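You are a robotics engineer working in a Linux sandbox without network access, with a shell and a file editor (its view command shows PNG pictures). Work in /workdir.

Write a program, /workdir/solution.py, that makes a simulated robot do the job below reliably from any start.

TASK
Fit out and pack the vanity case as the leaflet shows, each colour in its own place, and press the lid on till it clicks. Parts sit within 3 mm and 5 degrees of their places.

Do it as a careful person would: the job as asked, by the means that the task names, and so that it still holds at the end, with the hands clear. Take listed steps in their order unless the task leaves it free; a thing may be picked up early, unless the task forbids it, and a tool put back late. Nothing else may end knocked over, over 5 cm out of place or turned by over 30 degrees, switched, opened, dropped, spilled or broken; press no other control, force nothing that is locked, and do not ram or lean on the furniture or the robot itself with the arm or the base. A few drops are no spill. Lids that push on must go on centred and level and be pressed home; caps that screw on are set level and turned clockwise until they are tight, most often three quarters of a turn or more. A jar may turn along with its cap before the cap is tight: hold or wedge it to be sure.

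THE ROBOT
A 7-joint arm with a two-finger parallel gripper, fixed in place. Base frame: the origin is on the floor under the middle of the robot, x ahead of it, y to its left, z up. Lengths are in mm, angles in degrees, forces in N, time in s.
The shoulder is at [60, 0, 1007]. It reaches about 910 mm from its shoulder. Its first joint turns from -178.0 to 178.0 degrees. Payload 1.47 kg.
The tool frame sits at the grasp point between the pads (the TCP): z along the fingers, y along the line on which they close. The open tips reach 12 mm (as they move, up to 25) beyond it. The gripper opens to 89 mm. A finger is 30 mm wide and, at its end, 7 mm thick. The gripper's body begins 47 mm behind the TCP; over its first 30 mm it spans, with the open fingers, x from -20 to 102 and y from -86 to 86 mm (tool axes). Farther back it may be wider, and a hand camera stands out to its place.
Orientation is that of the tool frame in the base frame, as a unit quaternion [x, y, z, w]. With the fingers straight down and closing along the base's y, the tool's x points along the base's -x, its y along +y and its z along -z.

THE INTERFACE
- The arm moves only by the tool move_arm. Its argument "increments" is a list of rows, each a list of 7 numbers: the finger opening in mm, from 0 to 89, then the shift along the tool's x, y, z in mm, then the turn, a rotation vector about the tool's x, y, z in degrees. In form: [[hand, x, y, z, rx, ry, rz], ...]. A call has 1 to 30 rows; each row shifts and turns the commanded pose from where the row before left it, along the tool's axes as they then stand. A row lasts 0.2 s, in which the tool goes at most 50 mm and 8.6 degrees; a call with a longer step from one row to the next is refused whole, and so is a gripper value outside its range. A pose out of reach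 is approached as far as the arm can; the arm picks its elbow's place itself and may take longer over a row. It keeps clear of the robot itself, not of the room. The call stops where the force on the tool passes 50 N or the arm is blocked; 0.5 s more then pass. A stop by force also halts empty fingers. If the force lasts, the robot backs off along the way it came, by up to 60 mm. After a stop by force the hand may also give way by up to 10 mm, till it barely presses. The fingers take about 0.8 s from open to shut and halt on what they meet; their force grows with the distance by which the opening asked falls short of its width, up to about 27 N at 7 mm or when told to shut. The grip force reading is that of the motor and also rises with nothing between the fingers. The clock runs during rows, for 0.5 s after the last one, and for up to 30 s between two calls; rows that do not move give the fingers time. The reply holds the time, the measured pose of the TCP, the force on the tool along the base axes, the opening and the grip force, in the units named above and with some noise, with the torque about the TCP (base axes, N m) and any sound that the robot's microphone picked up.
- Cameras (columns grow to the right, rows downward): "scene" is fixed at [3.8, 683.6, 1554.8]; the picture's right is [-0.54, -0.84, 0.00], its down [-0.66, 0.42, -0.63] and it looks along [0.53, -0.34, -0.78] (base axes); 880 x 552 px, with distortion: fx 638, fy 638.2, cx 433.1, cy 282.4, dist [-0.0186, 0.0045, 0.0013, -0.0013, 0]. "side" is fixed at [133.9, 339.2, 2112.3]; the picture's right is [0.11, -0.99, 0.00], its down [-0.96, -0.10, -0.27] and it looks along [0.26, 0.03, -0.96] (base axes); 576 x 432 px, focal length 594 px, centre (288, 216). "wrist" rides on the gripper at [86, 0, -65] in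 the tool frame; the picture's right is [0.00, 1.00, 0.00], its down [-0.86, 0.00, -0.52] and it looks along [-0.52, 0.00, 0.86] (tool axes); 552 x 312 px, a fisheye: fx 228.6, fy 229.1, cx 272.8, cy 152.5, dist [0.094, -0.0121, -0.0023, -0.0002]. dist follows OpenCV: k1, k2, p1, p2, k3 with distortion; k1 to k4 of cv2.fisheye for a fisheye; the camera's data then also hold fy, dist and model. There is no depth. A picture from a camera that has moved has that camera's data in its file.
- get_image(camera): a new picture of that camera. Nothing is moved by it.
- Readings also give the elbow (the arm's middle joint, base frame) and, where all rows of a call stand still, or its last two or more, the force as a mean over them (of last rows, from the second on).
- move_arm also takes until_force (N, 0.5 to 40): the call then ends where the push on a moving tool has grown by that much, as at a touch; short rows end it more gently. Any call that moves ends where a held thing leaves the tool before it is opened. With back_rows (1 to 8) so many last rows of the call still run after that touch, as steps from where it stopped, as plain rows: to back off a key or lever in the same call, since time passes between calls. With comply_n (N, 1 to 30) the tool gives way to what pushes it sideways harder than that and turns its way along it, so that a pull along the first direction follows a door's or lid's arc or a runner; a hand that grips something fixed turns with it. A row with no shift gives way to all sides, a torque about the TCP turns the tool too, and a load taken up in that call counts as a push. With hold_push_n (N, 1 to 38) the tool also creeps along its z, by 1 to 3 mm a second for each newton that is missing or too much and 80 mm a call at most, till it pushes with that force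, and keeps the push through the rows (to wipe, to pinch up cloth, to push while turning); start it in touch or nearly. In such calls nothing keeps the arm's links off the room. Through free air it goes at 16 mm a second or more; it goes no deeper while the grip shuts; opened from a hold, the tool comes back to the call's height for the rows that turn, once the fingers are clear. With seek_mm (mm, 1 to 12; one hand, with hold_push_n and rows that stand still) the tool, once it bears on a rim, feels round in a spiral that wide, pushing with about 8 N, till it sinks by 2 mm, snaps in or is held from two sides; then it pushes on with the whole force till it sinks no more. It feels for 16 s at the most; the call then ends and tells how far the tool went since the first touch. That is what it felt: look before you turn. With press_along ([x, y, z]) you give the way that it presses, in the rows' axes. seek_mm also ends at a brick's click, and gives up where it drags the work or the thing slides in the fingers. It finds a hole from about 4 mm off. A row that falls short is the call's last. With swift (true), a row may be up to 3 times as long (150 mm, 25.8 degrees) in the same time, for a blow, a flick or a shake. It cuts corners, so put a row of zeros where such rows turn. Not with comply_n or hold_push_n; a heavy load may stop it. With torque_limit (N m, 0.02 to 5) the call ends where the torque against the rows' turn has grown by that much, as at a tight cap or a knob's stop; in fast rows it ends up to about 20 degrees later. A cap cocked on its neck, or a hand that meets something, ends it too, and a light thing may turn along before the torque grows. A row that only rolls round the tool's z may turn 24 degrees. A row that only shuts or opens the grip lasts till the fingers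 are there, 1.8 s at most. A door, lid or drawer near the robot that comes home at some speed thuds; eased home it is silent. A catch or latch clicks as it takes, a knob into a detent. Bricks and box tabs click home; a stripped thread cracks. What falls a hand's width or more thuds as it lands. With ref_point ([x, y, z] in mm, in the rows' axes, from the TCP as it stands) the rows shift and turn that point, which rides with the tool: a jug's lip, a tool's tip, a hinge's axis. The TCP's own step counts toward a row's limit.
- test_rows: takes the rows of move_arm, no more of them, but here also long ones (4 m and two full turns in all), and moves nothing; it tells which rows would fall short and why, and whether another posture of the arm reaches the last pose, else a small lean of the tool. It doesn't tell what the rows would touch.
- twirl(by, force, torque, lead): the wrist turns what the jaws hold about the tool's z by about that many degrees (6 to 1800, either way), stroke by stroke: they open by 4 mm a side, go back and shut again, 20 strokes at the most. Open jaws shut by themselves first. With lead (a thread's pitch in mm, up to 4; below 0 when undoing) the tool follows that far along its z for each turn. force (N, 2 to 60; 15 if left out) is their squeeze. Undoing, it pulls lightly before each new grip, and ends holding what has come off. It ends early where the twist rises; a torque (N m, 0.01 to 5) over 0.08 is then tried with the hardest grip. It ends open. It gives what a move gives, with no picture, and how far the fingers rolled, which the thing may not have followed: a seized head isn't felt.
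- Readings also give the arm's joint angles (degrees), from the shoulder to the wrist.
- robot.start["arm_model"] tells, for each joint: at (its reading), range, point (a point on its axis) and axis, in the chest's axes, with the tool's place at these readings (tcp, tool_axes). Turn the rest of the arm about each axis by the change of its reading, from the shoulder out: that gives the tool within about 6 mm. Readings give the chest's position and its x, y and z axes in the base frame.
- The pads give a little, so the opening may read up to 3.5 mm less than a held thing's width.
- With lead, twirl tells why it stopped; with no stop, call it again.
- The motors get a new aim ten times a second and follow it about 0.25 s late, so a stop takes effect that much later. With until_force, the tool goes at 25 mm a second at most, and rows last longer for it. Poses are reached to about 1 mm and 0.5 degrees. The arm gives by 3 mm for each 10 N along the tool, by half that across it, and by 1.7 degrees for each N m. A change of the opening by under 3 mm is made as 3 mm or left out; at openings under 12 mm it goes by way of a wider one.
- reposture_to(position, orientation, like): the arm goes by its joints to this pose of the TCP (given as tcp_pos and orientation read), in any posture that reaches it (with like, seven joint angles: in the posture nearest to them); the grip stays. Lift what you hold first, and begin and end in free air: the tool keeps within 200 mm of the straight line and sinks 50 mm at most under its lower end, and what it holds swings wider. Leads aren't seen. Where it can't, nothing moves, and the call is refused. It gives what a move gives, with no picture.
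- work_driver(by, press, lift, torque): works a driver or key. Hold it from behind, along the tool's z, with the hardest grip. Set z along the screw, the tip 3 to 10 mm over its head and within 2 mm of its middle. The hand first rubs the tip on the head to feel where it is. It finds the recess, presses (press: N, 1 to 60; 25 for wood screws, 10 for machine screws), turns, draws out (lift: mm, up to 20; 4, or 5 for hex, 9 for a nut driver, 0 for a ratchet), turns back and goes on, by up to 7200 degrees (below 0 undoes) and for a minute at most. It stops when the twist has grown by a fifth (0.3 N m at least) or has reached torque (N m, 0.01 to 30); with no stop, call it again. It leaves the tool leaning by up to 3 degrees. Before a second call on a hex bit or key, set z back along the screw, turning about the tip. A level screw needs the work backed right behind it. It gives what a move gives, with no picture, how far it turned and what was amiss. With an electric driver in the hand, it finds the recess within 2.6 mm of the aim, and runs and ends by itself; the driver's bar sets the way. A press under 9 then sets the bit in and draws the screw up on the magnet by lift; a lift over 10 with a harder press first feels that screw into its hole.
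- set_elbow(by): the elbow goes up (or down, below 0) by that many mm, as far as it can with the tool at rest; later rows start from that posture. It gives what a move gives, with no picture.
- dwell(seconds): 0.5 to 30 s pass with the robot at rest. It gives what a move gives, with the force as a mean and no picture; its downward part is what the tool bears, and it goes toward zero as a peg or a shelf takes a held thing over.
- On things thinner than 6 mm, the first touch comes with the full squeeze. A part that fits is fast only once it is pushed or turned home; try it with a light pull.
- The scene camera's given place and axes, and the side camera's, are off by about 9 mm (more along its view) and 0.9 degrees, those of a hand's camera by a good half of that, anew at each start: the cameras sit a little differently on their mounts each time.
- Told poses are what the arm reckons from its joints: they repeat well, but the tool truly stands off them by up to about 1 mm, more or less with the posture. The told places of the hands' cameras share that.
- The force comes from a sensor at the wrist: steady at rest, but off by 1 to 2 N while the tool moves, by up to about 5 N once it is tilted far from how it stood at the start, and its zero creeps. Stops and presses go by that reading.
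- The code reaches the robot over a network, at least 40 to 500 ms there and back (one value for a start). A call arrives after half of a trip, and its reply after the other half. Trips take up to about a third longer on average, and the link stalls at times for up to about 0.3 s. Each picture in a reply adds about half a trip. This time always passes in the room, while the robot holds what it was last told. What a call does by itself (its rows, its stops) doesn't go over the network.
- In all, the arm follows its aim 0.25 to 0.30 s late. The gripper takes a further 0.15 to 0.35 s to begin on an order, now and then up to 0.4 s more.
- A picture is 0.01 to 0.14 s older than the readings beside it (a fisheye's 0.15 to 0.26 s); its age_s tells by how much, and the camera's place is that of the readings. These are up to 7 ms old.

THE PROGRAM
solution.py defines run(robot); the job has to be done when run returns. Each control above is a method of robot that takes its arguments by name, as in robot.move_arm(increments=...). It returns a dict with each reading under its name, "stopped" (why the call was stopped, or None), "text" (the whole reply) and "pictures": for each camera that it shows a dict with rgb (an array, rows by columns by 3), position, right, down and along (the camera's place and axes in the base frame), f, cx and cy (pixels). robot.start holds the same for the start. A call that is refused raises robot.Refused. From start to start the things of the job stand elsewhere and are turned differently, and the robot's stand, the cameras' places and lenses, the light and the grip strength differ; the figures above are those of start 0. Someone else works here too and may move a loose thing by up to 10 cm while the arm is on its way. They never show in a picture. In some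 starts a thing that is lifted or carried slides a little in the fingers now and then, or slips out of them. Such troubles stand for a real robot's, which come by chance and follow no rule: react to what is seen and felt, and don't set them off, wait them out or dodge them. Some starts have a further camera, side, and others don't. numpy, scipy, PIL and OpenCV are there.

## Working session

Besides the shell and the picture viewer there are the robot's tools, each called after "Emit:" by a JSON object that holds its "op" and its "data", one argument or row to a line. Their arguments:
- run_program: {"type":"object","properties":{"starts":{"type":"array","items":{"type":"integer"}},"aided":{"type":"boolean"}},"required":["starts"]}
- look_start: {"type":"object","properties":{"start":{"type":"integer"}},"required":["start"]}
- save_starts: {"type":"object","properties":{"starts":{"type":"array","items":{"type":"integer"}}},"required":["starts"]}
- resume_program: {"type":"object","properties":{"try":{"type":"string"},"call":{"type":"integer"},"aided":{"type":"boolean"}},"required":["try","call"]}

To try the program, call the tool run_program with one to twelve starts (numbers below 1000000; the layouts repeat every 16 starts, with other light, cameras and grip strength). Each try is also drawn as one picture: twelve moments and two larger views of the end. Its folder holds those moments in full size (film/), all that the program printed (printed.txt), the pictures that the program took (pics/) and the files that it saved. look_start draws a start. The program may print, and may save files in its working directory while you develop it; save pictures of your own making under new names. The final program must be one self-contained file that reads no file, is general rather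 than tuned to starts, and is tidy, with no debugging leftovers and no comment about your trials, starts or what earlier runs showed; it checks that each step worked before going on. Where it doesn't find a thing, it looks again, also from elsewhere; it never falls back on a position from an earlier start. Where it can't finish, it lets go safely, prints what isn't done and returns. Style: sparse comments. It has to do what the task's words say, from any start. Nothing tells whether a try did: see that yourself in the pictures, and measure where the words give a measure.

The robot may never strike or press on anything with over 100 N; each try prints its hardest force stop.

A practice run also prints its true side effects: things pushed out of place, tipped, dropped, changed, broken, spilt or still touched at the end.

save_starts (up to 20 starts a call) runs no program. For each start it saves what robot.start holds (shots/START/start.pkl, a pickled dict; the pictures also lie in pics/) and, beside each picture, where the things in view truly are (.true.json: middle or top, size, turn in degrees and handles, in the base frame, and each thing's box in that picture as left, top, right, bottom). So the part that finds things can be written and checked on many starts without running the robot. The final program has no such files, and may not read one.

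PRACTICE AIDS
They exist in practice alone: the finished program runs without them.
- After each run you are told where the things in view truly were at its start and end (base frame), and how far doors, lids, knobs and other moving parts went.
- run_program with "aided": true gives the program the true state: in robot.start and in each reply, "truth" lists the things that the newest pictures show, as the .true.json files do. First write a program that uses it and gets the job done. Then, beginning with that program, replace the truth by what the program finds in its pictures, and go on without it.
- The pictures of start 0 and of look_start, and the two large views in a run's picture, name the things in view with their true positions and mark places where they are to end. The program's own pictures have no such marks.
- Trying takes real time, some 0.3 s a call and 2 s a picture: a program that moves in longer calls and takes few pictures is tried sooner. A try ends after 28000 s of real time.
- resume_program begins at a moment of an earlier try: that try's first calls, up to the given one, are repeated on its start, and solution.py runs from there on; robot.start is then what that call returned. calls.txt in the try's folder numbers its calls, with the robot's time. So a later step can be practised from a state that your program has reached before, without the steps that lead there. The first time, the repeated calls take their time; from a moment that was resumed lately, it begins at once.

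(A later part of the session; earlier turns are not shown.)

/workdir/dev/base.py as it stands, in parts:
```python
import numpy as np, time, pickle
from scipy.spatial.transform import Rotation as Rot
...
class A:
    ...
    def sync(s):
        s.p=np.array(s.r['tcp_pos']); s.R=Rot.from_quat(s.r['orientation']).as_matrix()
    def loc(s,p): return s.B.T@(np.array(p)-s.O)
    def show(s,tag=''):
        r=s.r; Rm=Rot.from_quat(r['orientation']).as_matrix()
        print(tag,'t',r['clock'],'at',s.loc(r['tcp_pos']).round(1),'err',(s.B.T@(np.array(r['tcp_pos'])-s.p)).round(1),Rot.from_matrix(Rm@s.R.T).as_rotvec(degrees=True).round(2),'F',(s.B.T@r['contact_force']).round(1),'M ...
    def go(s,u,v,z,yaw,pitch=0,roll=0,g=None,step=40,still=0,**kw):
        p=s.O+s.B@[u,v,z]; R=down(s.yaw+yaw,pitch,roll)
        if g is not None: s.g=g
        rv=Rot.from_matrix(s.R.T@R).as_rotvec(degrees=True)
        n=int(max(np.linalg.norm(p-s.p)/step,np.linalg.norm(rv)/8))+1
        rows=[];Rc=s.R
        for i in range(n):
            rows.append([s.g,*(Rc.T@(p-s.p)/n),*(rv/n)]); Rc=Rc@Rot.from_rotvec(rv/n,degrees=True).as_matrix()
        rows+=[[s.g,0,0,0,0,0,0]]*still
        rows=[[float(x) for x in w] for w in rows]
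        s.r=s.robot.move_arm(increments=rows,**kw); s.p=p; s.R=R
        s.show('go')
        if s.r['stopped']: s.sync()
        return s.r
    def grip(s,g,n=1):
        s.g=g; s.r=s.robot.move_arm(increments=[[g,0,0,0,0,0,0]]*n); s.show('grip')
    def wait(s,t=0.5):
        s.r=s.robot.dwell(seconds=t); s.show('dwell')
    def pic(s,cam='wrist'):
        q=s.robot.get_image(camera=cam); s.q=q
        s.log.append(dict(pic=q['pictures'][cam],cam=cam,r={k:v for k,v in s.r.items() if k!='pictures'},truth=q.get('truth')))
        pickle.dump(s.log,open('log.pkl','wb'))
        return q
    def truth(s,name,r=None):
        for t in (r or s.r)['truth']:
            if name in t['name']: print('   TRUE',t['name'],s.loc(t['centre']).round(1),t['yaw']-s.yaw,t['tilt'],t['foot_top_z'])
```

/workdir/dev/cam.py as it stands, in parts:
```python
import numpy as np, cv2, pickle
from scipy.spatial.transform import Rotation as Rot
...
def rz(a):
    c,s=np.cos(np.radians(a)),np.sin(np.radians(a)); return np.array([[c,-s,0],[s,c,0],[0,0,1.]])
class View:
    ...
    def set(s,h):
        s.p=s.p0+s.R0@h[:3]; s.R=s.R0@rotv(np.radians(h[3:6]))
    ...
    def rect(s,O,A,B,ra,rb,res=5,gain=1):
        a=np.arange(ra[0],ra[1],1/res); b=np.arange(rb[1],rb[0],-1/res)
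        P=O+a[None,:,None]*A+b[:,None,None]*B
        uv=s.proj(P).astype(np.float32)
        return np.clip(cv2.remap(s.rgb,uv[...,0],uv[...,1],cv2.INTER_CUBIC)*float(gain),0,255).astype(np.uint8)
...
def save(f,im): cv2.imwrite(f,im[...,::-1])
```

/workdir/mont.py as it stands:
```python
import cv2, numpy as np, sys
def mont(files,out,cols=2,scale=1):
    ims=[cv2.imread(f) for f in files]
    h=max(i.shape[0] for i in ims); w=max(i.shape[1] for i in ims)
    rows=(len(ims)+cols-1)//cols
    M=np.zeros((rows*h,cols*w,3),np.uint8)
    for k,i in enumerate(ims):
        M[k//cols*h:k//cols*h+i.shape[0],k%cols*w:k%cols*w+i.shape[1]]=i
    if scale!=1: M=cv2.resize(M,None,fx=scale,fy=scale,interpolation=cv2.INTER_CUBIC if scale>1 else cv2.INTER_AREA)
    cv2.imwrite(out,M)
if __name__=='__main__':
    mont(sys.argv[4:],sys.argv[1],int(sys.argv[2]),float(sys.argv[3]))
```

```bash
cd /workdir; sed -i 's/^import numpy as np, time, pickle/import numpy as np, time, pickle\nnp.set_printoptions(suppress=True,linewidth=200)/' dev/base.py; sed -i 's/^import numpy as np, cv2, pickle/import numpy as np, cv2, pickle\nnp.set_printoptions(suppress=True,linewidth=200)/' dev/cam.py
python3 - <<'E'
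s=open('/workdir/dev/base.py').read()
s=s.replace("    def grip(s,g,n=1):","""    def at(s,*k,**kw):
        s.go(*k,still=2,**kw); p,R=s.p,s.R; s.sync()
    def grip(s,g,n=1):""")
s=s.replace("'pictures','truth',","'pictures','truth','mean force',")
open('/workdir/dev/base.py','w').write(s)
E
cat dev/base.py > solution.py; cat >> solution.py <<'E'
def run(robot):
    a=A(robot)
    a.O=np.array([528.6,244.05,757.6])
    a.at(0,-100,250,180); a.at(0,0,200,0,g=0)
    a.at(-20,150,150,0,0,-45); a.pic()
    for u,v,z in [(-20,180,115),(80,180,115),(80,215,190),(-240,180,115),(-120,180,115)]:
        a.at(u,v,z,0,0,-45); a.pic()
    a.at(0,100,200,0)
    for g in (89,60,40,20,0):
        a.at(330,120,110,90,g=g); a.grip(g); a.pic()
    a.at(0,-120,120,0,g=14)
    a.at(0,-120,47,0); a.pic()
    a.grip(0); a.pic(); a.truth('long')
    a.at(0,-120,130,0); a.pic(); a.truth('long')
    a.at(0,0,130,0); a.pic(); a.pic('scene'); a.truth('long')
    a.go(0,0,100,0,until_force=3,step=10); a.wait(); a.pic(); a.truth('long')
    if not a.r['stopped']:
        a.go(0,0,45,0,until_force=4,step=10); a.wait(); a.pic(); a.truth('long'); a.pic('scene')
    print(a.r['text'])
E
```

```text
(no output)
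```

Emit:
{"op": "run_program", "data": {
  "starts": [5],
  "aided": true
}}

```text
start 5: the program ran to its end; ended at 66 s after 47 calls; force stops 0; side effects: none; picture: runs/005_start5/film.png
truly, at the start (base frame, mm): long divider middle [443.0, 160.0, 778.0], turned -45.0 degrees; short divider middle [359.0, 187.0, 778.0], turned -45.0 degrees; short divider middle [470.0, 76.0, 778.0], turned -45.0 degrees; red mini polish bottle middle [293.0, 184.0, 785.0], turned 39.0 degrees; purple mini polish bottle middle [357.0, 97.0, 785.0], turned 31.0 degrees; teal mini polish bottle middle [298.0, 337.0, 785.0], turned 38.0 degrees; green travel pot middle [259.0, 252.0, 782.0], turned -45.0 degrees; blue travel pot middle [332.0, 266.0, 782.0], turned 127.0 degrees; yellow travel pot middle [209.0, 301.0, 782.0], turned -45.0 degrees; lift-out tray middle [367.0, 440.0, 775.0], turned -45.0 degrees; black square lipstick middle [481.0, -42.0, 766.0], turned 61.0 degrees; orange square lipstick middle [612.0, 25.0, 768.0], turned -43.0 degrees; silver square lipstick middle [554.0, -62.0, 768.0], turned 74.0 degrees; bronzer compact middle [594.0, -144.0, 766.0], turned -68.0 degrees; vanity case lid middle [762.0, 41.0, 793.0], turned -37.0 degrees; vanity case middle [528.0, 245.0, 793.0], turned -45.0 degrees
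truly, at the end (base frame, mm): long divider middle [442.0, 160.0, 778.0], turned -45.0 degrees; short divider middle [359.0, 187.0, 778.0], turned -45.0 degrees; short divider middle [470.0, 76.0, 778.0], turned -45.0 degrees; red mini polish bottle middle [293.0, 184.0, 785.0], turned 39.0 degrees; purple mini polish bottle middle [357.0, 97.0, 785.0], turned 31.0 degrees; teal mini polish bottle middle [298.0, 337.0, 785.0], turned 38.0 degrees; green travel pot middle [259.0, 252.0, 782.0], turned -45.0 degrees; blue travel pot middle [332.0, 266.0, 782.0], turned 127.0 degrees; yellow travel pot middle [209.0, 301.0, 782.0], turned -45.0 degrees; lift-out tray middle [367.0, 440.0, 775.0], turned -45.0 degrees; black square lipstick middle [481.0, -42.0, 766.0], turned 61.0 degrees; orange square lipstick middle [612.0, 25.0, 768.0], turned -43.0 degrees; silver square lipstick middle [554.0, -62.0, 768.0], turned 74.0 degrees; bronzer compact middle [594.0, -144.0, 766.0], turned -68.0 degrees; vanity case lid middle [762.0, 41.0, 793.0], turned -37.0 degrees; vanity case middle [528.0, 245.0, 793.0], turned -45.0 degrees
ort by 24.0 mm and 6.0 degrees)'}
grip t 41.0 at [202.6 107.9 142.4] err [0.  0.  0.1] [0. 0. 0.] F [-0.  -0.1  0. ] M [ 0.01  0.01 -0.01] g 0.0 21.0 [ 17  65 -10  28   9  87   1]  
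go t 45.0 at [   0.3 -120.5  119.2] err [ 0.3 -0.5 -0.8] [-0.11  0.04  0.08] F [-0.1 -0.1  0.1] M [ 0.01 -0.01  0.  ] g 14.0 0.1 [ 37  -3 -14 136  -1  47  68]  
go t 46.7 at [   0.3 -120.    47.5] err [0.3 0.  0.5] [-0.11  0.04  0.08] F [-0.1  0.   0. ] M [ 0.01 -0.02  0.  ] g 14.0 0.0 [ 36   6 -14 140   2  34  66]  
grip t 49.3 at [   0.3 -120.1   47.4] err [-0.  -0.1 -0.1] [-0.11  0.04 -0.  ] F [-0.  -0.4  0. ] M [-0.04  0.01 -0.02] g 2.8 23.0 [ 36   6 -14 140   2  34  66]  
   TRUE long divider [  -1.1 -120.    20.4] 0.0 0 [758.0, 798.0]
go t 51.6 at [   0.2 -119.7  129.2] err [ 0.2  0.3 -0.8] [-0.11  0.04  0.08] F [-0.3 -0.3  0.1] M [ 0.02 -0.04 -0.01] g 0.0 21.2 [ 36  -4 -13 136  -1  48  69] stopped in row 4: the held thing left the tool; the commanded pose is now the measured one {'stopped in row 4': 'the held thing left the tool; the commanded pose is now the measured one'}
   TRUE long divider [  -1.8 -120.7   20.4] 0.0 0 [758.0, 798.0]
go t 54.2 at [ -0.7   0.3 130.2] err [-0.7  0.3  0.2] [-0.21  0.09  0.08] F [-0.1  0.1  0.1] M [0. 0. 0.] g 0.0 20.9 [ 37  16 -10 110   3  54  70]  
   TRUE long divider [  -1.8 -120.7   20.4] 0.0 0 [758.0, 798.0]
go t 57.7 at [ 0.3 -0.3 99.8] err [ 0.3 -0.3 -0.2] [ 0.21 -0.09  0.08] F [0.  0.  0.1] M [0.01 0.01 0.  ] g 0.0 21.5 [ 37  18 -10 112   4  49  69]  
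dwell t 59.1 at [  0.5  -0.2 100.2] err [ 0.5 -0.2  0.2] [ 0.32 -0.13  0.08] F [-0.1  0.1  0. ] M [-0.02 -0.02 -0.01] g 0.0 20.7 [ 37  18 -10 112   4  49  69]  
   TRUE long divider [  -1.8 -120.7   20.4] 0.0 0 [758.0, 798.0]
go t 63.0 at [ 1.  -0.2 44.7] err [ 1.  -0.2 -0.3] [ 0.32 -0.13  0.08] F [-0.1  0.1  0.4] M [-0.01 -0.01 -0.01] g 0.0 20.9 [ 36  24  -9 115   6  42  68]  
dwell t 64.5 at [ 1.  -0.2 44.9] err [ 1.  -0.2 -0.1] [ 0.32 -0.13  0.23] F [0.  0.  0.3] M [ 0.01 -0.01 -0.01] g 0.0 20.8 [ 36  24  -9 115   6  42  68]  
   TRUE long divider [  -1.8 -120.7   20.4] 0.0 0 [758.0, 798.0]
clock: 64.5
tcp_pos: [529.2, 243.2, 802.5]
orientation: [0.925, -0.381, 0.0, -0.003]
contact_force: [0.0, 0.0, 0.3]
mean force: [-0.05, 0.06, 0.33]
moment: [0.0, -0.01, -0.01]
grip_width: 0.0
grip_force: 20.8
joint angles: [36.0, 24.1, -9.1, 114.6, 5.8, 41.5, 68.2]
elbow: [200.0, 91.0, 1253.1]
chest position: [0.0, -0.0, 1006.9]
chest axes: [[1.0, 0.0, 0.0], [0.0, 1.0, 0.0], [0.0, 0.0, 1.0]]
```

```bash
cd /workdir; head -16 runs/005_start5/printed.txt | cut -c1-330; cat runs/005_start5/calls.txt | tail -20; P=runs/005_start5/pics; L=($(ls $P/*wrist.png)); echo ${#L[@]}; python3 mont.py v/a.png 2 1.7 ${L[12]} ${L[13]} ${L[14]} ${L[2]} ${L[3]} ${L[4]}
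```

```text
go t 2.4 at [  -0.1 -100.   250.6] err [-0.1 -0.   0.6] [-0.17  0.19 -0.18] F [ 0.1 -0.1  0. ] M [ 0.03  0.03 -0.01] g 88.8 0.1 [  62  -10  -36  119   -6   70 -106]  
go t 8.3 at [ -0.4   0.4 200.2] err [-0.4  0.4  0.2] [ 0.21 -0.09  0.33] F [-0.1 -0.1  0.1] M [ 0.03 -0.01  0.  ] g 0.0 21.5 [ 62  14 -38 104  10  64  65]  
go t 10.3 at [-10.4  77.4 174.2] err [  9.6 -72.6  24.2] [ 15.74 -15.72  -0.14] F [-0.2 -0.4 -0.2] M [ 0.04 -0.04  0.02] g 0.0 20.6 [ 38  66 -27  21  18 117  71]  {'out of reach, approached as far as the arm can': 'row 4 (row 4: the arm is stretched; short by 25.0 mm and 7.0 degrees)'}
go t 12.4 at [-10.6  77.2 174. ] err [   9.4 -102.8   59. ] [ 15.67 -15.57  -0.16] F [ 0.1 -0.1 -0.3] M [0. 0. 0.] g 0.0 20.6 [ 38  64 -26  24  17 116  71]  {'out of reach, approached as far as the arm can': 'row 1 (row 1: the arm is stretched; short by 39.0 mm and 7.0 degrees)'}
go t 14.2 at [-10.6  77.3 174. ] err [ -90.6 -102.7   59. ] [ 15.67 -15.57  -0.16] F [-0.1  0.1 -0.5] M [-0.03 -0.01  0.  ] g 0.0 21.2 [ 38  64 -26  24  17 116  71]  {'out of reach, approached as far as the arm can': 'row 1 (row 1: the arm is stretched; short by 37.0 mm and 6.0 degrees)'}
go t 16.1 at [-10.6  77.3 174. ] err [ -90.6 -137.7  -16. ] [ 15.67 -15.57  -0.16] F [-0.1 -0.1 -0.1] M [-0.   -0.01  0.  ] g 0.0 21.2 [ 38  64 -26  24  17 116  71]  {'out of reach, approached as far as the arm can': 'row 1 (row 1: the arm is stretched; short by 33.0 mm and 4.0 degrees)'}
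go t 18.0 at [-11.8  78.  172.7] err [ 228.2 -102.    57.7] [ 15.64 -15.67  -0.12] F [ 0.1 -0.5 -0.2] M [ 0.04  0.01 -0.01] g 0.0 21.4 [ 38  64 -26  24  17 116  71]  {'out of reach, approached as far as the arm can': 'row 1 (row 1: the arm is stretched; short by 35.0 mm and 3.0 degrees)'}
go t 19.9 at [-12.5  77.3 172.7] err [ 107.5 -102.7   57.7] [ 15.53 -15.63  -0.1 ] F [-0.2 -0.2 -0.3] M [ 0.01 -0.03  0.01] g 0.0 20.2 [ 37  67 -25  18  16 118  72]  {'out of reach, approached as far as the arm can': 'row 1 (row 1: the arm is stretched; short by 39.0 mm and 5.0 degrees)'}
go t 22.6 at [ -0.3  99.7 200.1] err [-0.3 -0.3  0.1] [-0.12  0.3  -0.03] F [0.2 0.2 0. ] M [-0.03  0.03 -0.01] g 0.0 20.9 [ 55  37 -37  74  21  76  64]  
go t 25.4 at [194.1 111.1 147.2] err [-135.9   -8.9   37.2] [  0.2   -0.17 -36.74] F [-0.1  0.1  0.6] M [-0.02 -0.01  0.  ] g 88.8 0.1 [ 20  67 -21  24  20  90   3]  {'out of reach, approached as far as the arm can': 'row 8 (row 8: the arm is stretched; short by 27.0 mm and 7.0 degrees)'}
grip t 26.6 at [193.9 111.1 146.9] err [-0.3  0.  -0.3] [-0.12  0.11 -0.  ] F [-0.1 -0.1  0.2] M [-0.   -0.01  0.  ] g 88.8 0.1 [ 20  67 -22  24  20  90   3]  
go t 29.1 at [195.1 110.3 145.8] err [-134.9   -9.7   35.8] [  0.15  -0.06 -36.28] F [-0.  -0.3  0.4] M [0.05 0.01 0.  ] g 60.1 0.0 [ 19  65 -16  27  15  89   3]  {'out of reach, approached as far as the arm can': 'row 1 (row 1: the arm is stretched; short by 27.0 mm and 7.0 degrees)'}
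grip t 30.3 at [195.1 110.3 145.9] err [0.  0.  0.1] [0. 0. 0.] F [ 0.1 -0.2  0.4] M [ 0.04  0.01 -0.01] g 60.1 0.1 [ 19  65 -16  27  15  89   3]  
go t 32.7 at [197.7 109.8 144.5] err [-132.3  -10.2   34.5] [  0.3   -0.13 -35.24] F [0.  0.  0.2] M [ 0.01 -0.    0.  ] g 40.0 0.0 [ 18  65 -13  28  12  88   2]  {'out of reach, approached as far as the arm can': 'row 1 (row 1: the arm is stretched; short by 25.0 mm and 6.0 degrees)'}
grip t 33.9 at [197.7 109.7 144.5] err [ 0.1 -0.1  0. ] [0. 0. 0.] F [-0.  -0.1  0. ] M [ 0.03 -0.    0.  ] g 40.0 0.1 [ 18  65 -13  28  12  88   2]  
go t 36.2 at [200.5 108.6 143.4] err [-129.5  -11.4   33.4] [  0.3   -0.13 -34.33] F [-0.1  0.1  0.5] M [-0.   -0.01  0.  ] g 20.0 0.0 [ 18  66 -13  27  12  88   1]  {'out of reach, approached as far as the arm can': 'row 1 (row 1: the arm is stretched; short by 25.0 mm and 6.0 degrees)'}
28 39.7 s move_arm
29 41.0 s move_arm
30 41.5 s get_image
31 45.0 s move_arm
32 46.7 s move_arm
33 47.3 s get_image
34 49.3 s move_arm
35 49.8 s get_image
36 51.6 s move_arm
37 52.0 s get_image
38 54.2 s move_arm
39 54.7 s get_image
40 55.3 s get_image
41 57.7 s move_arm
42 59.1 s dwell
43 59.5 s get_image
44 63.0 s move_arm
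45 64.5 s dwell
46 64.9 s get_image
47 65.6 s get_image
18
```

View /workdir/v/a.png

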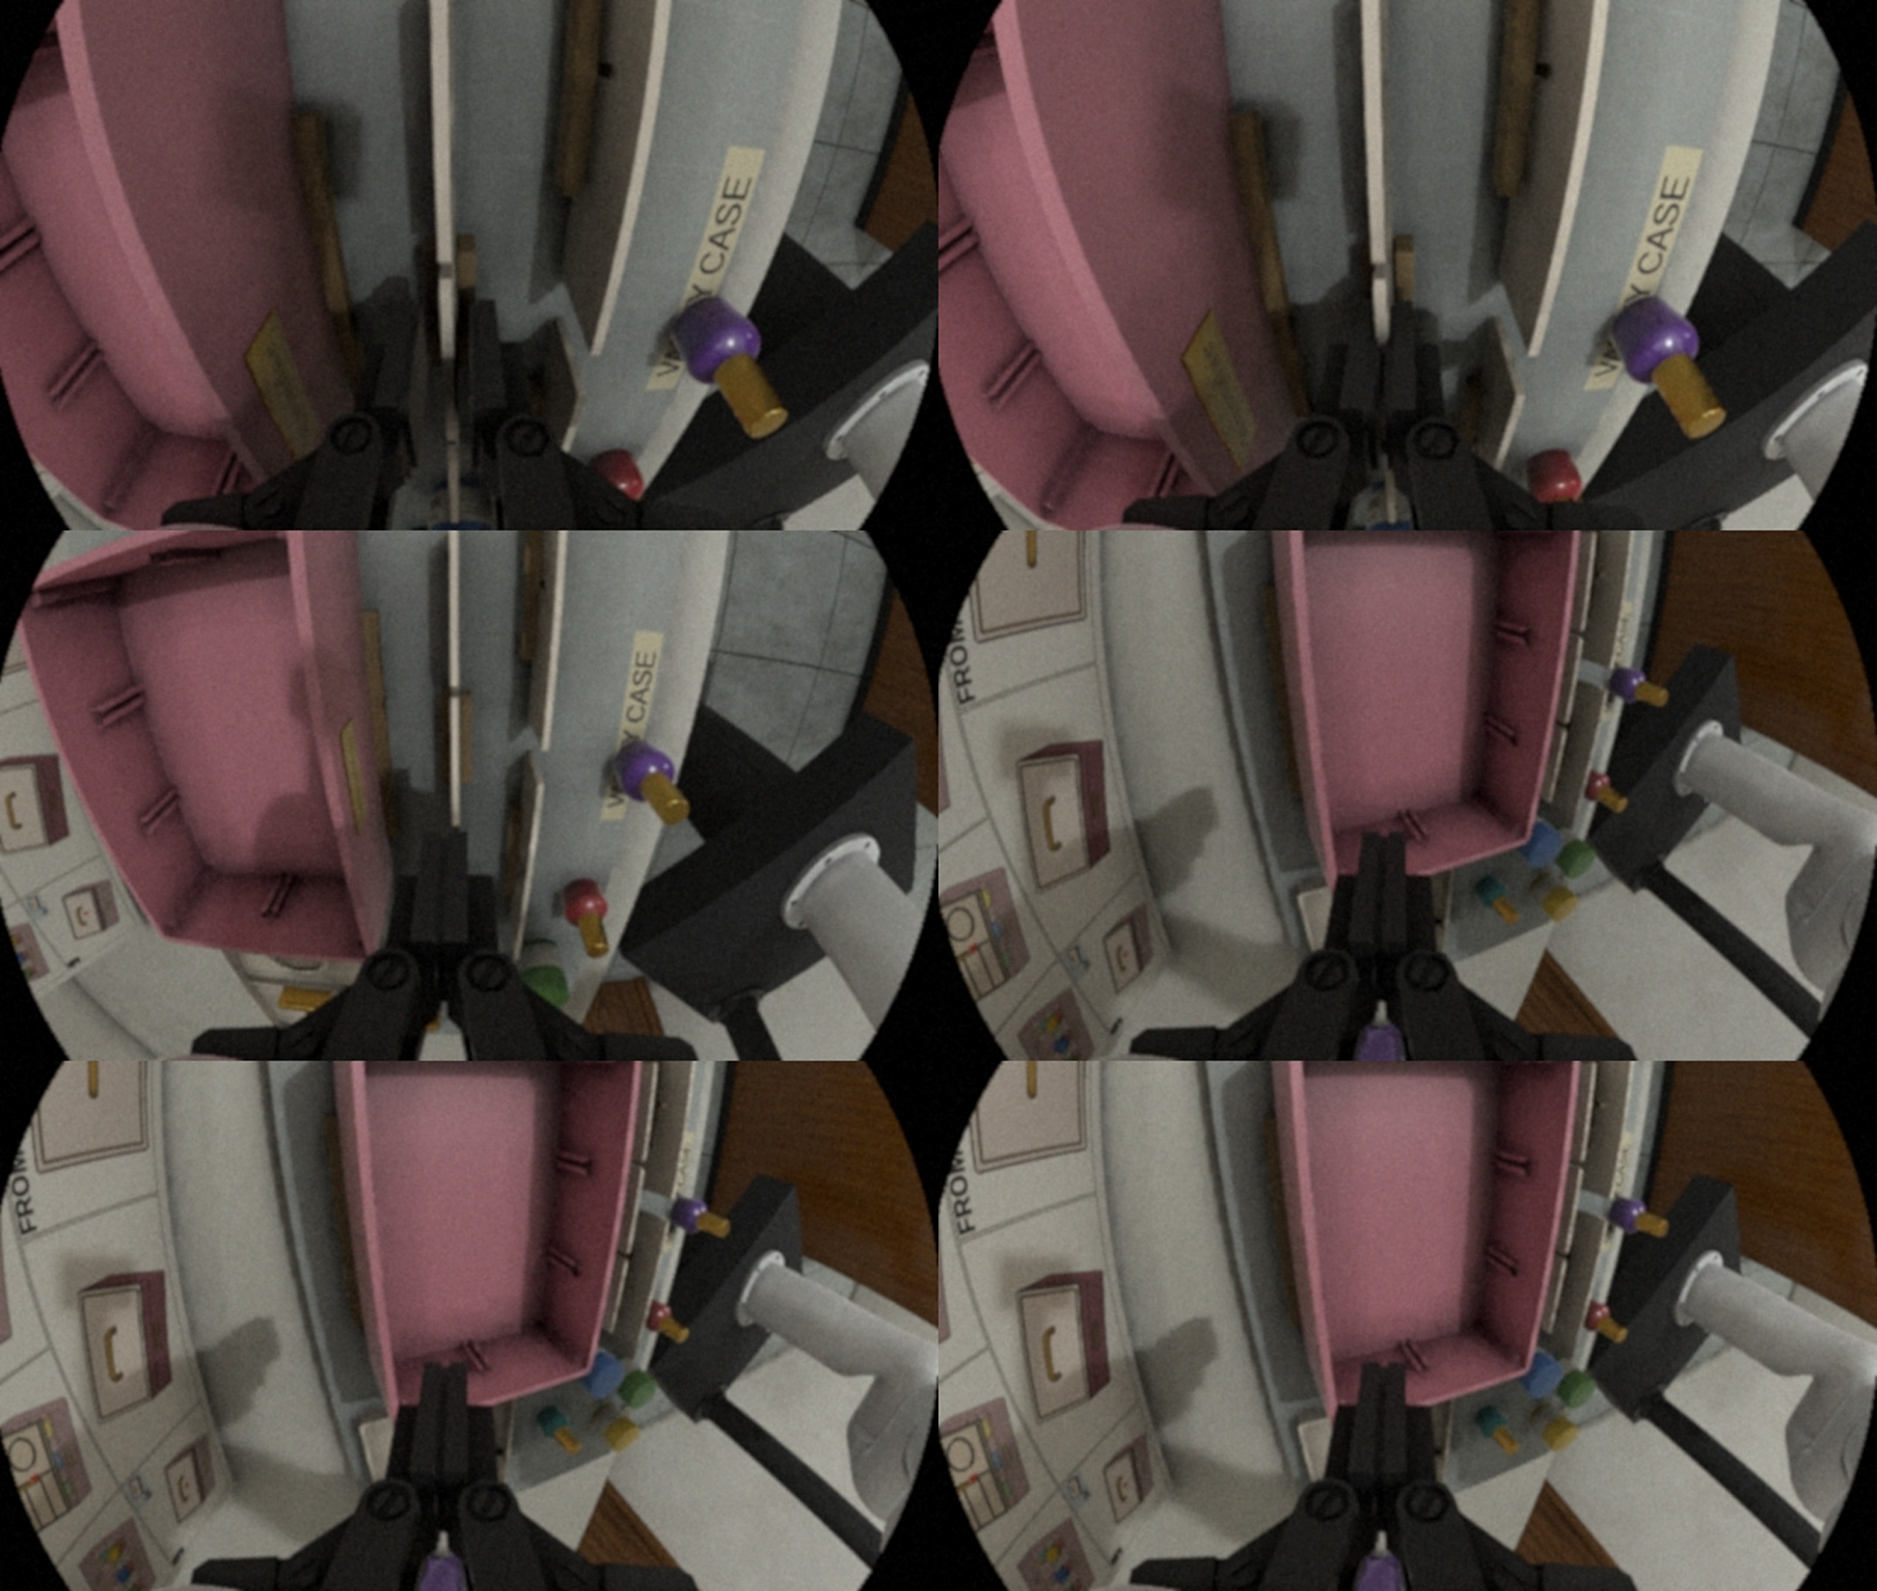

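```bash
cd /workdir; cat dev/base.py > solution.py; cat >> solution.py <<'E'
def run(robot):
    a=A(robot)
    a.O=np.array([528.6,244.05,757.6])
    a.at(0,-100,250,180); a.at(0,0,200,0,g=0)
    a.at(-20,150,150,0,0,45); a.pic()
    for u,v,z in [(-20,180,115),(80,180,115),(80,215,190),(-240,180,115)]:
        a.at(u,v,z,0,0,45); a.pic()
    a.at(0,80,200,0)
    a.at(0,-120,120,0,g=14)
    for k in range(3):
        a.at(0,-120,47,0,g=14)
        a.grip(0); a.truth('long')
        a.at(0,-120,62,0,step=5); a.truth('long')
        a.at(0,-120,130,0,step=20); a.pic(); a.truth('long')
        if a.r['grip_width']>1: break
    a.at(0,0,130,0); a.pic(); a.pic('scene'); a.truth('long')
    a.go(0,0,100,0,until_force=3,step=10); st=a.r['stopped']; a.wait(); a.pic(); a.truth('long')
    if not st:
        a.go(0,0,45,0,until_force=4,step=10); a.wait(); a.pic(); a.truth('long'); a.pic('scene')
    print(a.r['text'])
E
```

```text
(no output)
```

Emit:
{"op": "run_program", "data": {
  "starts": [5],
  "aided": true
}}

```text
start 5: the program ran to its end; ended at 51 s after 29 calls; force stops 0; side effects: vc long is still touched; picture: runs/006_start5/film.png
truly, at the start (base frame, mm): long divider middle [443.0, 160.0, 778.0], turned -45.0 degrees; short divider middle [359.0, 187.0, 778.0], turned -45.0 degrees; short divider middle [470.0, 76.0, 778.0], turned -45.0 degrees; red mini polish bottle middle [293.0, 184.0, 785.0], turned 39.0 degrees; purple mini polish bottle middle [357.0, 97.0, 785.0], turned 31.0 degrees; teal mini polish bottle middle [298.0, 337.0, 785.0], turned 38.0 degrees; green travel pot middle [259.0, 252.0, 782.0], turned -45.0 degrees; blue travel pot middle [332.0, 266.0, 782.0], turned 127.0 degrees; yellow travel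 pot middle [209.0, 301.0, 782.0], turned -45.0 degrees; lift-out tray middle [367.0, 440.0, 775.0], turned -45.0 degrees; black square lipstick middle [481.0, -42.0, 766.0], turned 61.0 degrees; orange square lipstick middle [612.0, 25.0, 768.0], turned -43.0 degrees; silver square lipstick middle [554.0, -62.0, 768.0], turned 74.0 degrees; bronzer compact middle [594.0, -144.0, 766.0], turned -68.0 degrees; vanity case lid middle [762.0, 41.0, 793.0], turned -37.0 degrees; vanity case middle [528.0, 245.0, 793.0], turned -45.0 degrees
truly, at the end (base frame, mm): long divider middle [528.0, 245.0, 783.0], turned -45.0 degrees; short divider middle [359.0, 187.0, 778.0], turned -45.0 degrees; short divider middle [470.0, 76.0, 778.0], turned -45.0 degrees; red mini polish bottle middle [293.0, 184.0, 785.0], turned 39.0 degrees; purple mini polish bottle middle [357.0, 97.0, 785.0], turned 31.0 degrees; teal mini polish bottle middle [298.0, 337.0, 785.0], turned 38.0 degrees; green travel pot middle [259.0, 252.0, 782.0], turned -45.0 degrees; blue travel pot middle [332.0, 266.0, 782.0], turned 127.0 degrees; yellow travel pot middle [209.0, 301.0, 782.0], turned -45.0 degrees; lift-out tray middle [367.0, 440.0, 775.0], turned -45.0 degrees; black square lipstick middle [481.0, -43.0, 766.0], turned 61.0 degrees; orange square lipstick middle [612.0, 25.0, 768.0], turned -43.0 degrees; silver square lipstick middle [554.0, -62.0, 768.0], turned 74.0 degrees; bronzer compact middle [594.0, -144.0, 766.0], turned -68.0 degrees; vanity case lid middle [762.0, 41.0, 793.0], turned -37.0 degrees; vanity case middle [528.0, 245.0, 793.0], turned -45.0 degrees
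7  75]  
go t 30.2 at [   0.  -119.5   47. ] err [0.  0.5 0. ] [0.19 0.17 0.23] F [-0.2 -0.1  0.2] M [ 0.01 -0.04  0.  ] g 14.0 0.1 [ 85  14 -61 139  21  36  52]  
grip t 31.9 at [   0.  -120.1   46.8] err [-0.  -0.6 -0.2] [-0.06  0.15 -0.15] F [-0.1 -1.3  0.3] M [-0.11 -0.04 -0.04] g 2.8 23.0 [ 85  14 -61 139  21  36  52]  
   TRUE long divider [  -1.1 -120.    20.4] 0.0 0 [758.0, 798.0]
go t 34.1 at [  -0.1 -120.4   61.8] err [-0.1 -0.4 -0.2] [ 0.02 -0.26  0.08] F [ 0.1  0.1 -0.2] M [-0.01  0.01  0.  ] g 2.8 22.6 [ 90  11 -67 139  16  37  56]  
   TRUE long divider [  -1.1 -120.    35.4] 0.0 1 [772.0, 814.0]
go t 36.3 at [  -0.  -119.2  130.7] err [-0.   0.8  0.7] [-0.23  0.34  0.08] F [-0.2  0.1  0. ] M [-0.02 -0.04  0.  ] g 2.8 23.1 [ 95 -12 -71 135 -14  50  78]  
   TRUE long divider [  -0.4 -119.3  104.4] 0.0 0 [841.0, 882.0]
go t 38.9 at [  1.   -0.  129.7] err [ 1.  -0.  -0.3] [ 0.    0.   -0.03] F [-0.1  0.1  0.1] M [-0.   -0.01  0.  ] g 2.8 23.1 [ 79  28 -58 109  28  59  53]  
   TRUE long divider [  0.3   0.2 103.4] 0.0 0 [841.0, 882.0]
go t 42.7 at [-0.2 -0.2 99.6] err [-0.2 -0.2 -0.4] [ 0.    0.   -0.03] F [-0.3  0.   0.1] M [-0.01 -0.04 -0.01] g 2.8 23.0 [ 77  30 -56 111  30  55  52]  
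dwell t 44.2 at [ -0.4  -0.  100. ] err [-0.4 -0.   0. ] [ 0.    0.   -0.03] F [-0.1 -0.2  0. ] M [ 0.03 -0.    0.  ] g 2.8 22.7 [ 77  30 -56 111  30  55  52]  
   TRUE long divider [-1.1  0.2 73.4] 0.0 0 [811.0, 852.0]
go t 48.1 at [ 0.6 -0.2 51.7] err [ 0.6 -0.2  6.7] [ 0.04  0.11 -0.03] F [ 0.1 -0.   0.8] M [ 0.01  0.07 -0.02] g 2.8 22.7 [ 74  35 -52 112  36  50  48] stopped in row 6: the force on the tool changed by as much as was asked; the commanded pose now lies on the row's line, as far along as the tool got {'stopped in row 6': "the force on the tool changed by as much as was asked; the commanded pose now lies on the row's line, as far along as the tool got"}
dwell t 49.6 at [-0.2 -0.2 51.5] err [-0.8 -0.1 -0.2] [0. 0. 0.] F [0.  0.  0.5] M [-0.01  0.06 -0.01] g 2.8 22.7 [ 74  35 -52 112  36  50  48]  
   TRUE long divider [-1.1  0.2 25.4] 0.0 0 [763.0, 803.0]
clock: 49.6
tcp_pos: [528.3, 244.0, 809.1]
orientation: [0.924, -0.383, -0.001, 0.0]
contact_force: [0.0, 0.0, 0.5]
mean force: [-0.06, -0.08, 0.48]
moment: [0.04, 0.05, -0.01]
grip_width: 2.8
grip_force: 22.7
joint angles: [74.2, 35.1, -51.6, 112.4, 36.1, 50.1, 48.3]
elbow: [152.9, 176.9, 1227.9]
chest position: [0.0, -0.0, 1006.9]
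chest axes: [[1.0, 0.0, 0.0], [0.0, 1.0, 0.0], [0.0, 0.0, 1.0]]
```

```bash
cd /workdir; tail -n +8 runs/006_start5/printed.txt | head -30 | cut -c1-260
```

```text
go t 25.7 at [  0.5  79.6 200.1] err [ 0.5 -0.4  0.1] [-0.04 -0.11 -0.18] F [-0.2 -0.2 -0.1] M [ 0.04 -0.04  0.  ] g 0.0 21.4 [ 65  36 -49  81  27  75  59]  
go t 28.3 at [  -0.  -119.9  120.3] err [-0.   0.1  0.3] [-0.04 -0.11 -0.03] F [-0.  -0.4  0.3] M [ 0.07 -0.   -0.01] g 14.0 0.1 [ 89  -8 -66 136 -10  47  75]  
go t 30.2 at [   0.  -119.5   47. ] err [0.  0.5 0. ] [0.19 0.17 0.23] F [-0.2 -0.1  0.2] M [ 0.01 -0.04  0.  ] g 14.0 0.1 [ 85  14 -61 139  21  36  52]  
grip t 31.9 at [   0.  -120.1   46.8] err [-0.  -0.6 -0.2] [-0.06  0.15 -0.15] F [-0.1 -1.3  0.3] M [-0.11 -0.04 -0.04] g 2.8 23.0 [ 85  14 -61 139  21  36  52]  
   TRUE long divider [  -1.1 -120.    20.4] 0.0 0 [758.0, 798.0]
go t 34.1 at [  -0.1 -120.4   61.8] err [-0.1 -0.4 -0.2] [ 0.02 -0.26  0.08] F [ 0.1  0.1 -0.2] M [-0.01  0.01  0.  ] g 2.8 22.6 [ 90  11 -67 139  16  37  56]  
   TRUE long divider [  -1.1 -120.    35.4] 0.0 1 [772.0, 814.0]
go t 36.3 at [  -0.  -119.2  130.7] err [-0.   0.8  0.7] [-0.23  0.34  0.08] F [-0.2  0.1  0. ] M [-0.02 -0.04  0.  ] g 2.8 23.1 [ 95 -12 -71 135 -14  50  78]  
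   TRUE long divider [  -0.4 -119.3  104.4] 0.0 0 [841.0, 882.0]
go t 38.9 at [  1.   -0.  129.7] err [ 1.  -0.  -0.3] [ 0.    0.   -0.03] F [-0.1  0.1  0.1] M [-0.   -0.01  0.  ] g 2.8 23.1 [ 79  28 -58 109  28  59  53]  
   TRUE long divider [  0.3   0.2 103.4] 0.0 0 [841.0, 882.0]
go t 42.7 at [-0.2 -0.2 99.6] err [-0.2 -0.2 -0.4] [ 0.    0.   -0.03] F [-0.3  0.   0.1] M [-0.01 -0.04 -0.01] g 2.8 23.0 [ 77  30 -56 111  30  55  52]  
dwell t 44.2 at [ -0.4  -0.  100. ] err [-0.4 -0.   0. ] [ 0.    0.   -0.03] F [-0.1 -0.2  0. ] M [ 0.03 -0.    0.  ] g 2.8 22.7 [ 77  30 -56 111  30  55  52]  
   TRUE long divider [-1.1  0.2 73.4] 0.0 0 [811.0, 852.0]
go t 48.1 at [ 0.6 -0.2 51.7] err [ 0.6 -0.2  6.7] [ 0.04  0.11 -0.03] F [ 0.1 -0.   0.8] M [ 0.01  0.07 -0.02] g 2.8 22.7 [ 74  35 -52 112  36  50  48] stopped in row 6: the force on the tool changed by as much as was asked; the commanded pose now lies on the
dwell t 49.6 at [-0.2 -0.2 51.5] err [-0.8 -0.1 -0.2] [0. 0. 0.] F [0.  0.  0.5] M [-0.01  0.06 -0.01] g 2.8 22.7 [ 74  35 -52 112  36  50  48]  
   TRUE long divider [-1.1  0.2 25.4] 0.0 0 [763.0, 803.0]
clock: 49.6
tcp_pos: [528.3, 244.0, 809.1]
orientation: [0.924, -0.383, -0.001, 0.0]
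contact_force: [0.0, 0.0, 0.5]
mean force: [-0.06, -0.08, 0.48]
moment: [0.04, 0.05, -0.01]
grip_width: 2.8
grip_force: 22.7
joint angles: [74.2, 35.1, -51.6, 112.4, 36.1, 50.1, 48.3]
elbow: [152.9, 176.9, 1227.9]
chest position: [0.0, -0.0, 1006.9]
chest axes: [[1.0, 0.0, 0.0], [0.0, 1.0, 0.0], [0.0, 0.0, 1.0]]
```

```bash
cd /workdir; cat > dev/r4.py <<'E'
import sys; sys.path.insert(0,'dev')
from cam import *
log=pickle.load(open('runs/006_start5/log.pkl','rb'))
views=[View(l['pic']) for l in log if l['cam']=='wrist']
x=np.array([6.0,3.0,1.2,-.5,-.3,.05,528.6,244.05,757.6,-45.09])
for v in views: v.set(x[:6])
B=rz(x[9]); O=x[6:9]
A=np.array([425,-21,0.]);A/=np.linalg.norm(A); D=np.array([7,141,268.]); D-=A*(A@D); D/=np.linalg.norm(D)
o=O+B@[-35,188,-20]
def R(i,ra,rb,res=6): return views[i].rect(o,B@A,B@D,ra,rb,res,1.5)
if __name__=='__main__':
    save('v/a.png',np.vstack([np.hstack([R(1,(-20,130),(75,195)),R(2,(80,230),(75,195))]),np.hstack([R(3,(80,230),(160,280)),R(4,(-225,-75),(75,195))])]))
E
python3 dev/r4.py
```

```text
(no output)
```

View /workdir/v/a.png

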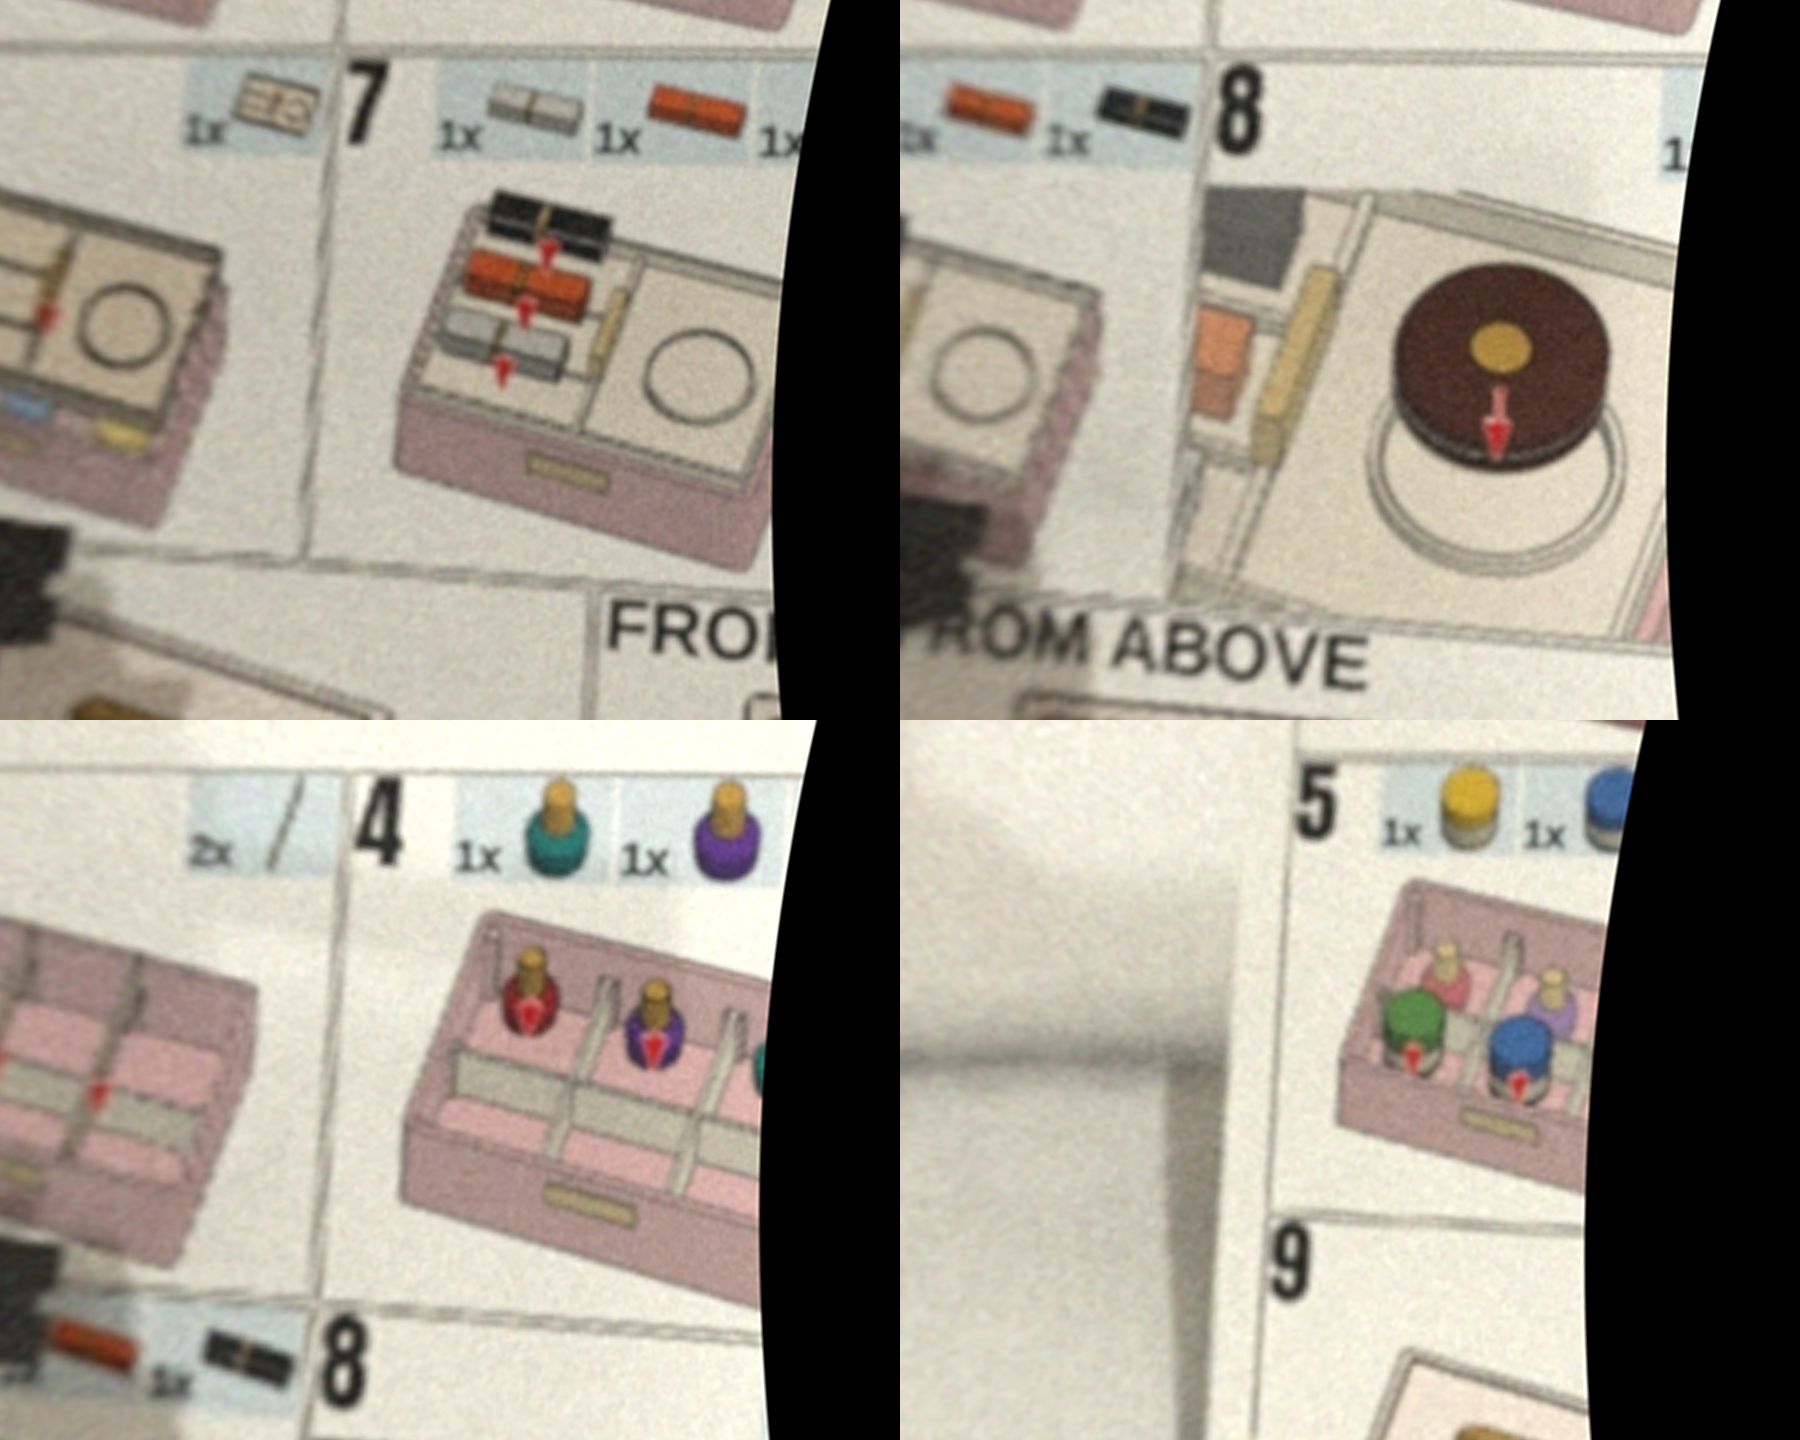

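```bash
cd /workdir; python3 - <<'E'
s=open('/workdir/dev/base.py').read()
s=s.replace("s.go(*k,still=2,**kw); p,R=s.p,s.R; s.sync()","s.go(*k,still=2,**kw)\n        if 'out of reach' in s.r['text']: s.sync()")
s=s.replace("s.r['stopped']: s.sync()","s.r['stopped']:\n            s.wait(); s.sync(); s.hit=True\n        else: s.hit=False")
s=s.replace("r['stopped'] or '', {","{").replace("{k:v for k,v in r.items() if k not in ('stopped'","{k:str(v)[:50] for k,v in r.items() if k not in ('stopped'")
s+='''    def where(s,name,near=None):
        c=[(s.loc(t['centre']),t['yaw']-s.yaw) for t in s.r['truth'] if name in t['name']]
        if near is not None: c.sort(key=lambda e:np.linalg.norm(e[0][:2]-near))
        return c[0]
'''
open('/workdir/dev/base.py','w').write(s)
E
cat dev/base.py > solution.py; cat >> solution.py <<'E'
def run(robot):
    a=A(robot)
    a.O=np.array([528.4,244.6,757.8])
    a.at(0,-100,250,180); a.at(0,0,200,0,g=0)
    a.at(0,150,150,0,0,45)
    for u,v,z in [(15,195,115),(115,190,115),(115,235,200),(-210,205,115),(-105,200,115)]:
        a.at(u,v,z,0,0,45); a.pic()
    a.at(0,80,200,0)
    def move(name,near,yaw0,z0,g0,goal,z1,g1,H=135,f=4,rel=False):
        print('=====',name)
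        for k in range(3):
            p,y=a.where(name,near); y0=yaw0+(y if rel else 0)
            a.at(p[0],p[1],H,y0,g=g0); a.pic(); p,y=a.where(name,near)
            a.at(p[0],p[1],H-20,y0); a.at(p[0],p[1],z0,y0,until_force=6)
            a.grip(0); a.at(p[0],p[1],z0+15,y0,step=8)
            if not a.hit: a.at(p[0],p[1],H,y0,step=25); a.pic()
            if a.r['grip_width']>1 and not a.hit: break
            a.at(p[0],p[1],H,y0,g=g0)
        a.at(goal[0],goal[1],H,goal[2]); a.pic(); a.truth(name)
        a.at(goal[0],goal[1],z1-4,goal[2],until_force=f,step=10); a.truth(name); a.pic()
        z=a.loc(a.r['tcp_pos'])[2]
        if name=='lid':
            a.at(goal[0],goal[1],z-12,goal[2],until_force=30,step=2); a.truth(name); print(a.r['text'])
        a.grip(g1,2); a.truth(name)
        a.at(goal[0],goal[1],H+20,goal[2],step=20); a.truth(name); a.pic()
    move('long',None,0,47,14,(0,0,0),52,12)
    move('short',(-78,-160),0,52,14,(-35,0,90),57,12)
    move('short',(78,-160),0,52,14,(35,0,90),57,12)
    move('red',None,90,63,30,(-70,35,90),68,26)
    move('purple mini',None,90,63,30,(0,35,90),68,26)
    move('teal',None,90,63,30,(70,35,90),68,26)
    move('green',None,180,58,54,(-70,-35,90),63,48)
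    move('blue',None,180,58,54,(0,-35,90),63,48)
    move('yellow',None,180,58,54,(70,-35,180),63,48)
    move('tray',None,90,43,26,(0,0,90),100,20,H=140)
    move('orange',None,0,30,40,(-52,0,0),90,28,H=140,rel=True)
    move('silver',None,0,30,40,(-52,-44,0),90,28,H=140,rel=True)
    move('compact',None,90,30,72,(55,0,90),90,64,H=140)
    move('lid',None,0,80,30,(0,0,0),145,30,H=190,rel=True)
    a.at(0,-100,220,90); a.pic(); a.pic('scene')
E
```

```text
(no output)
```

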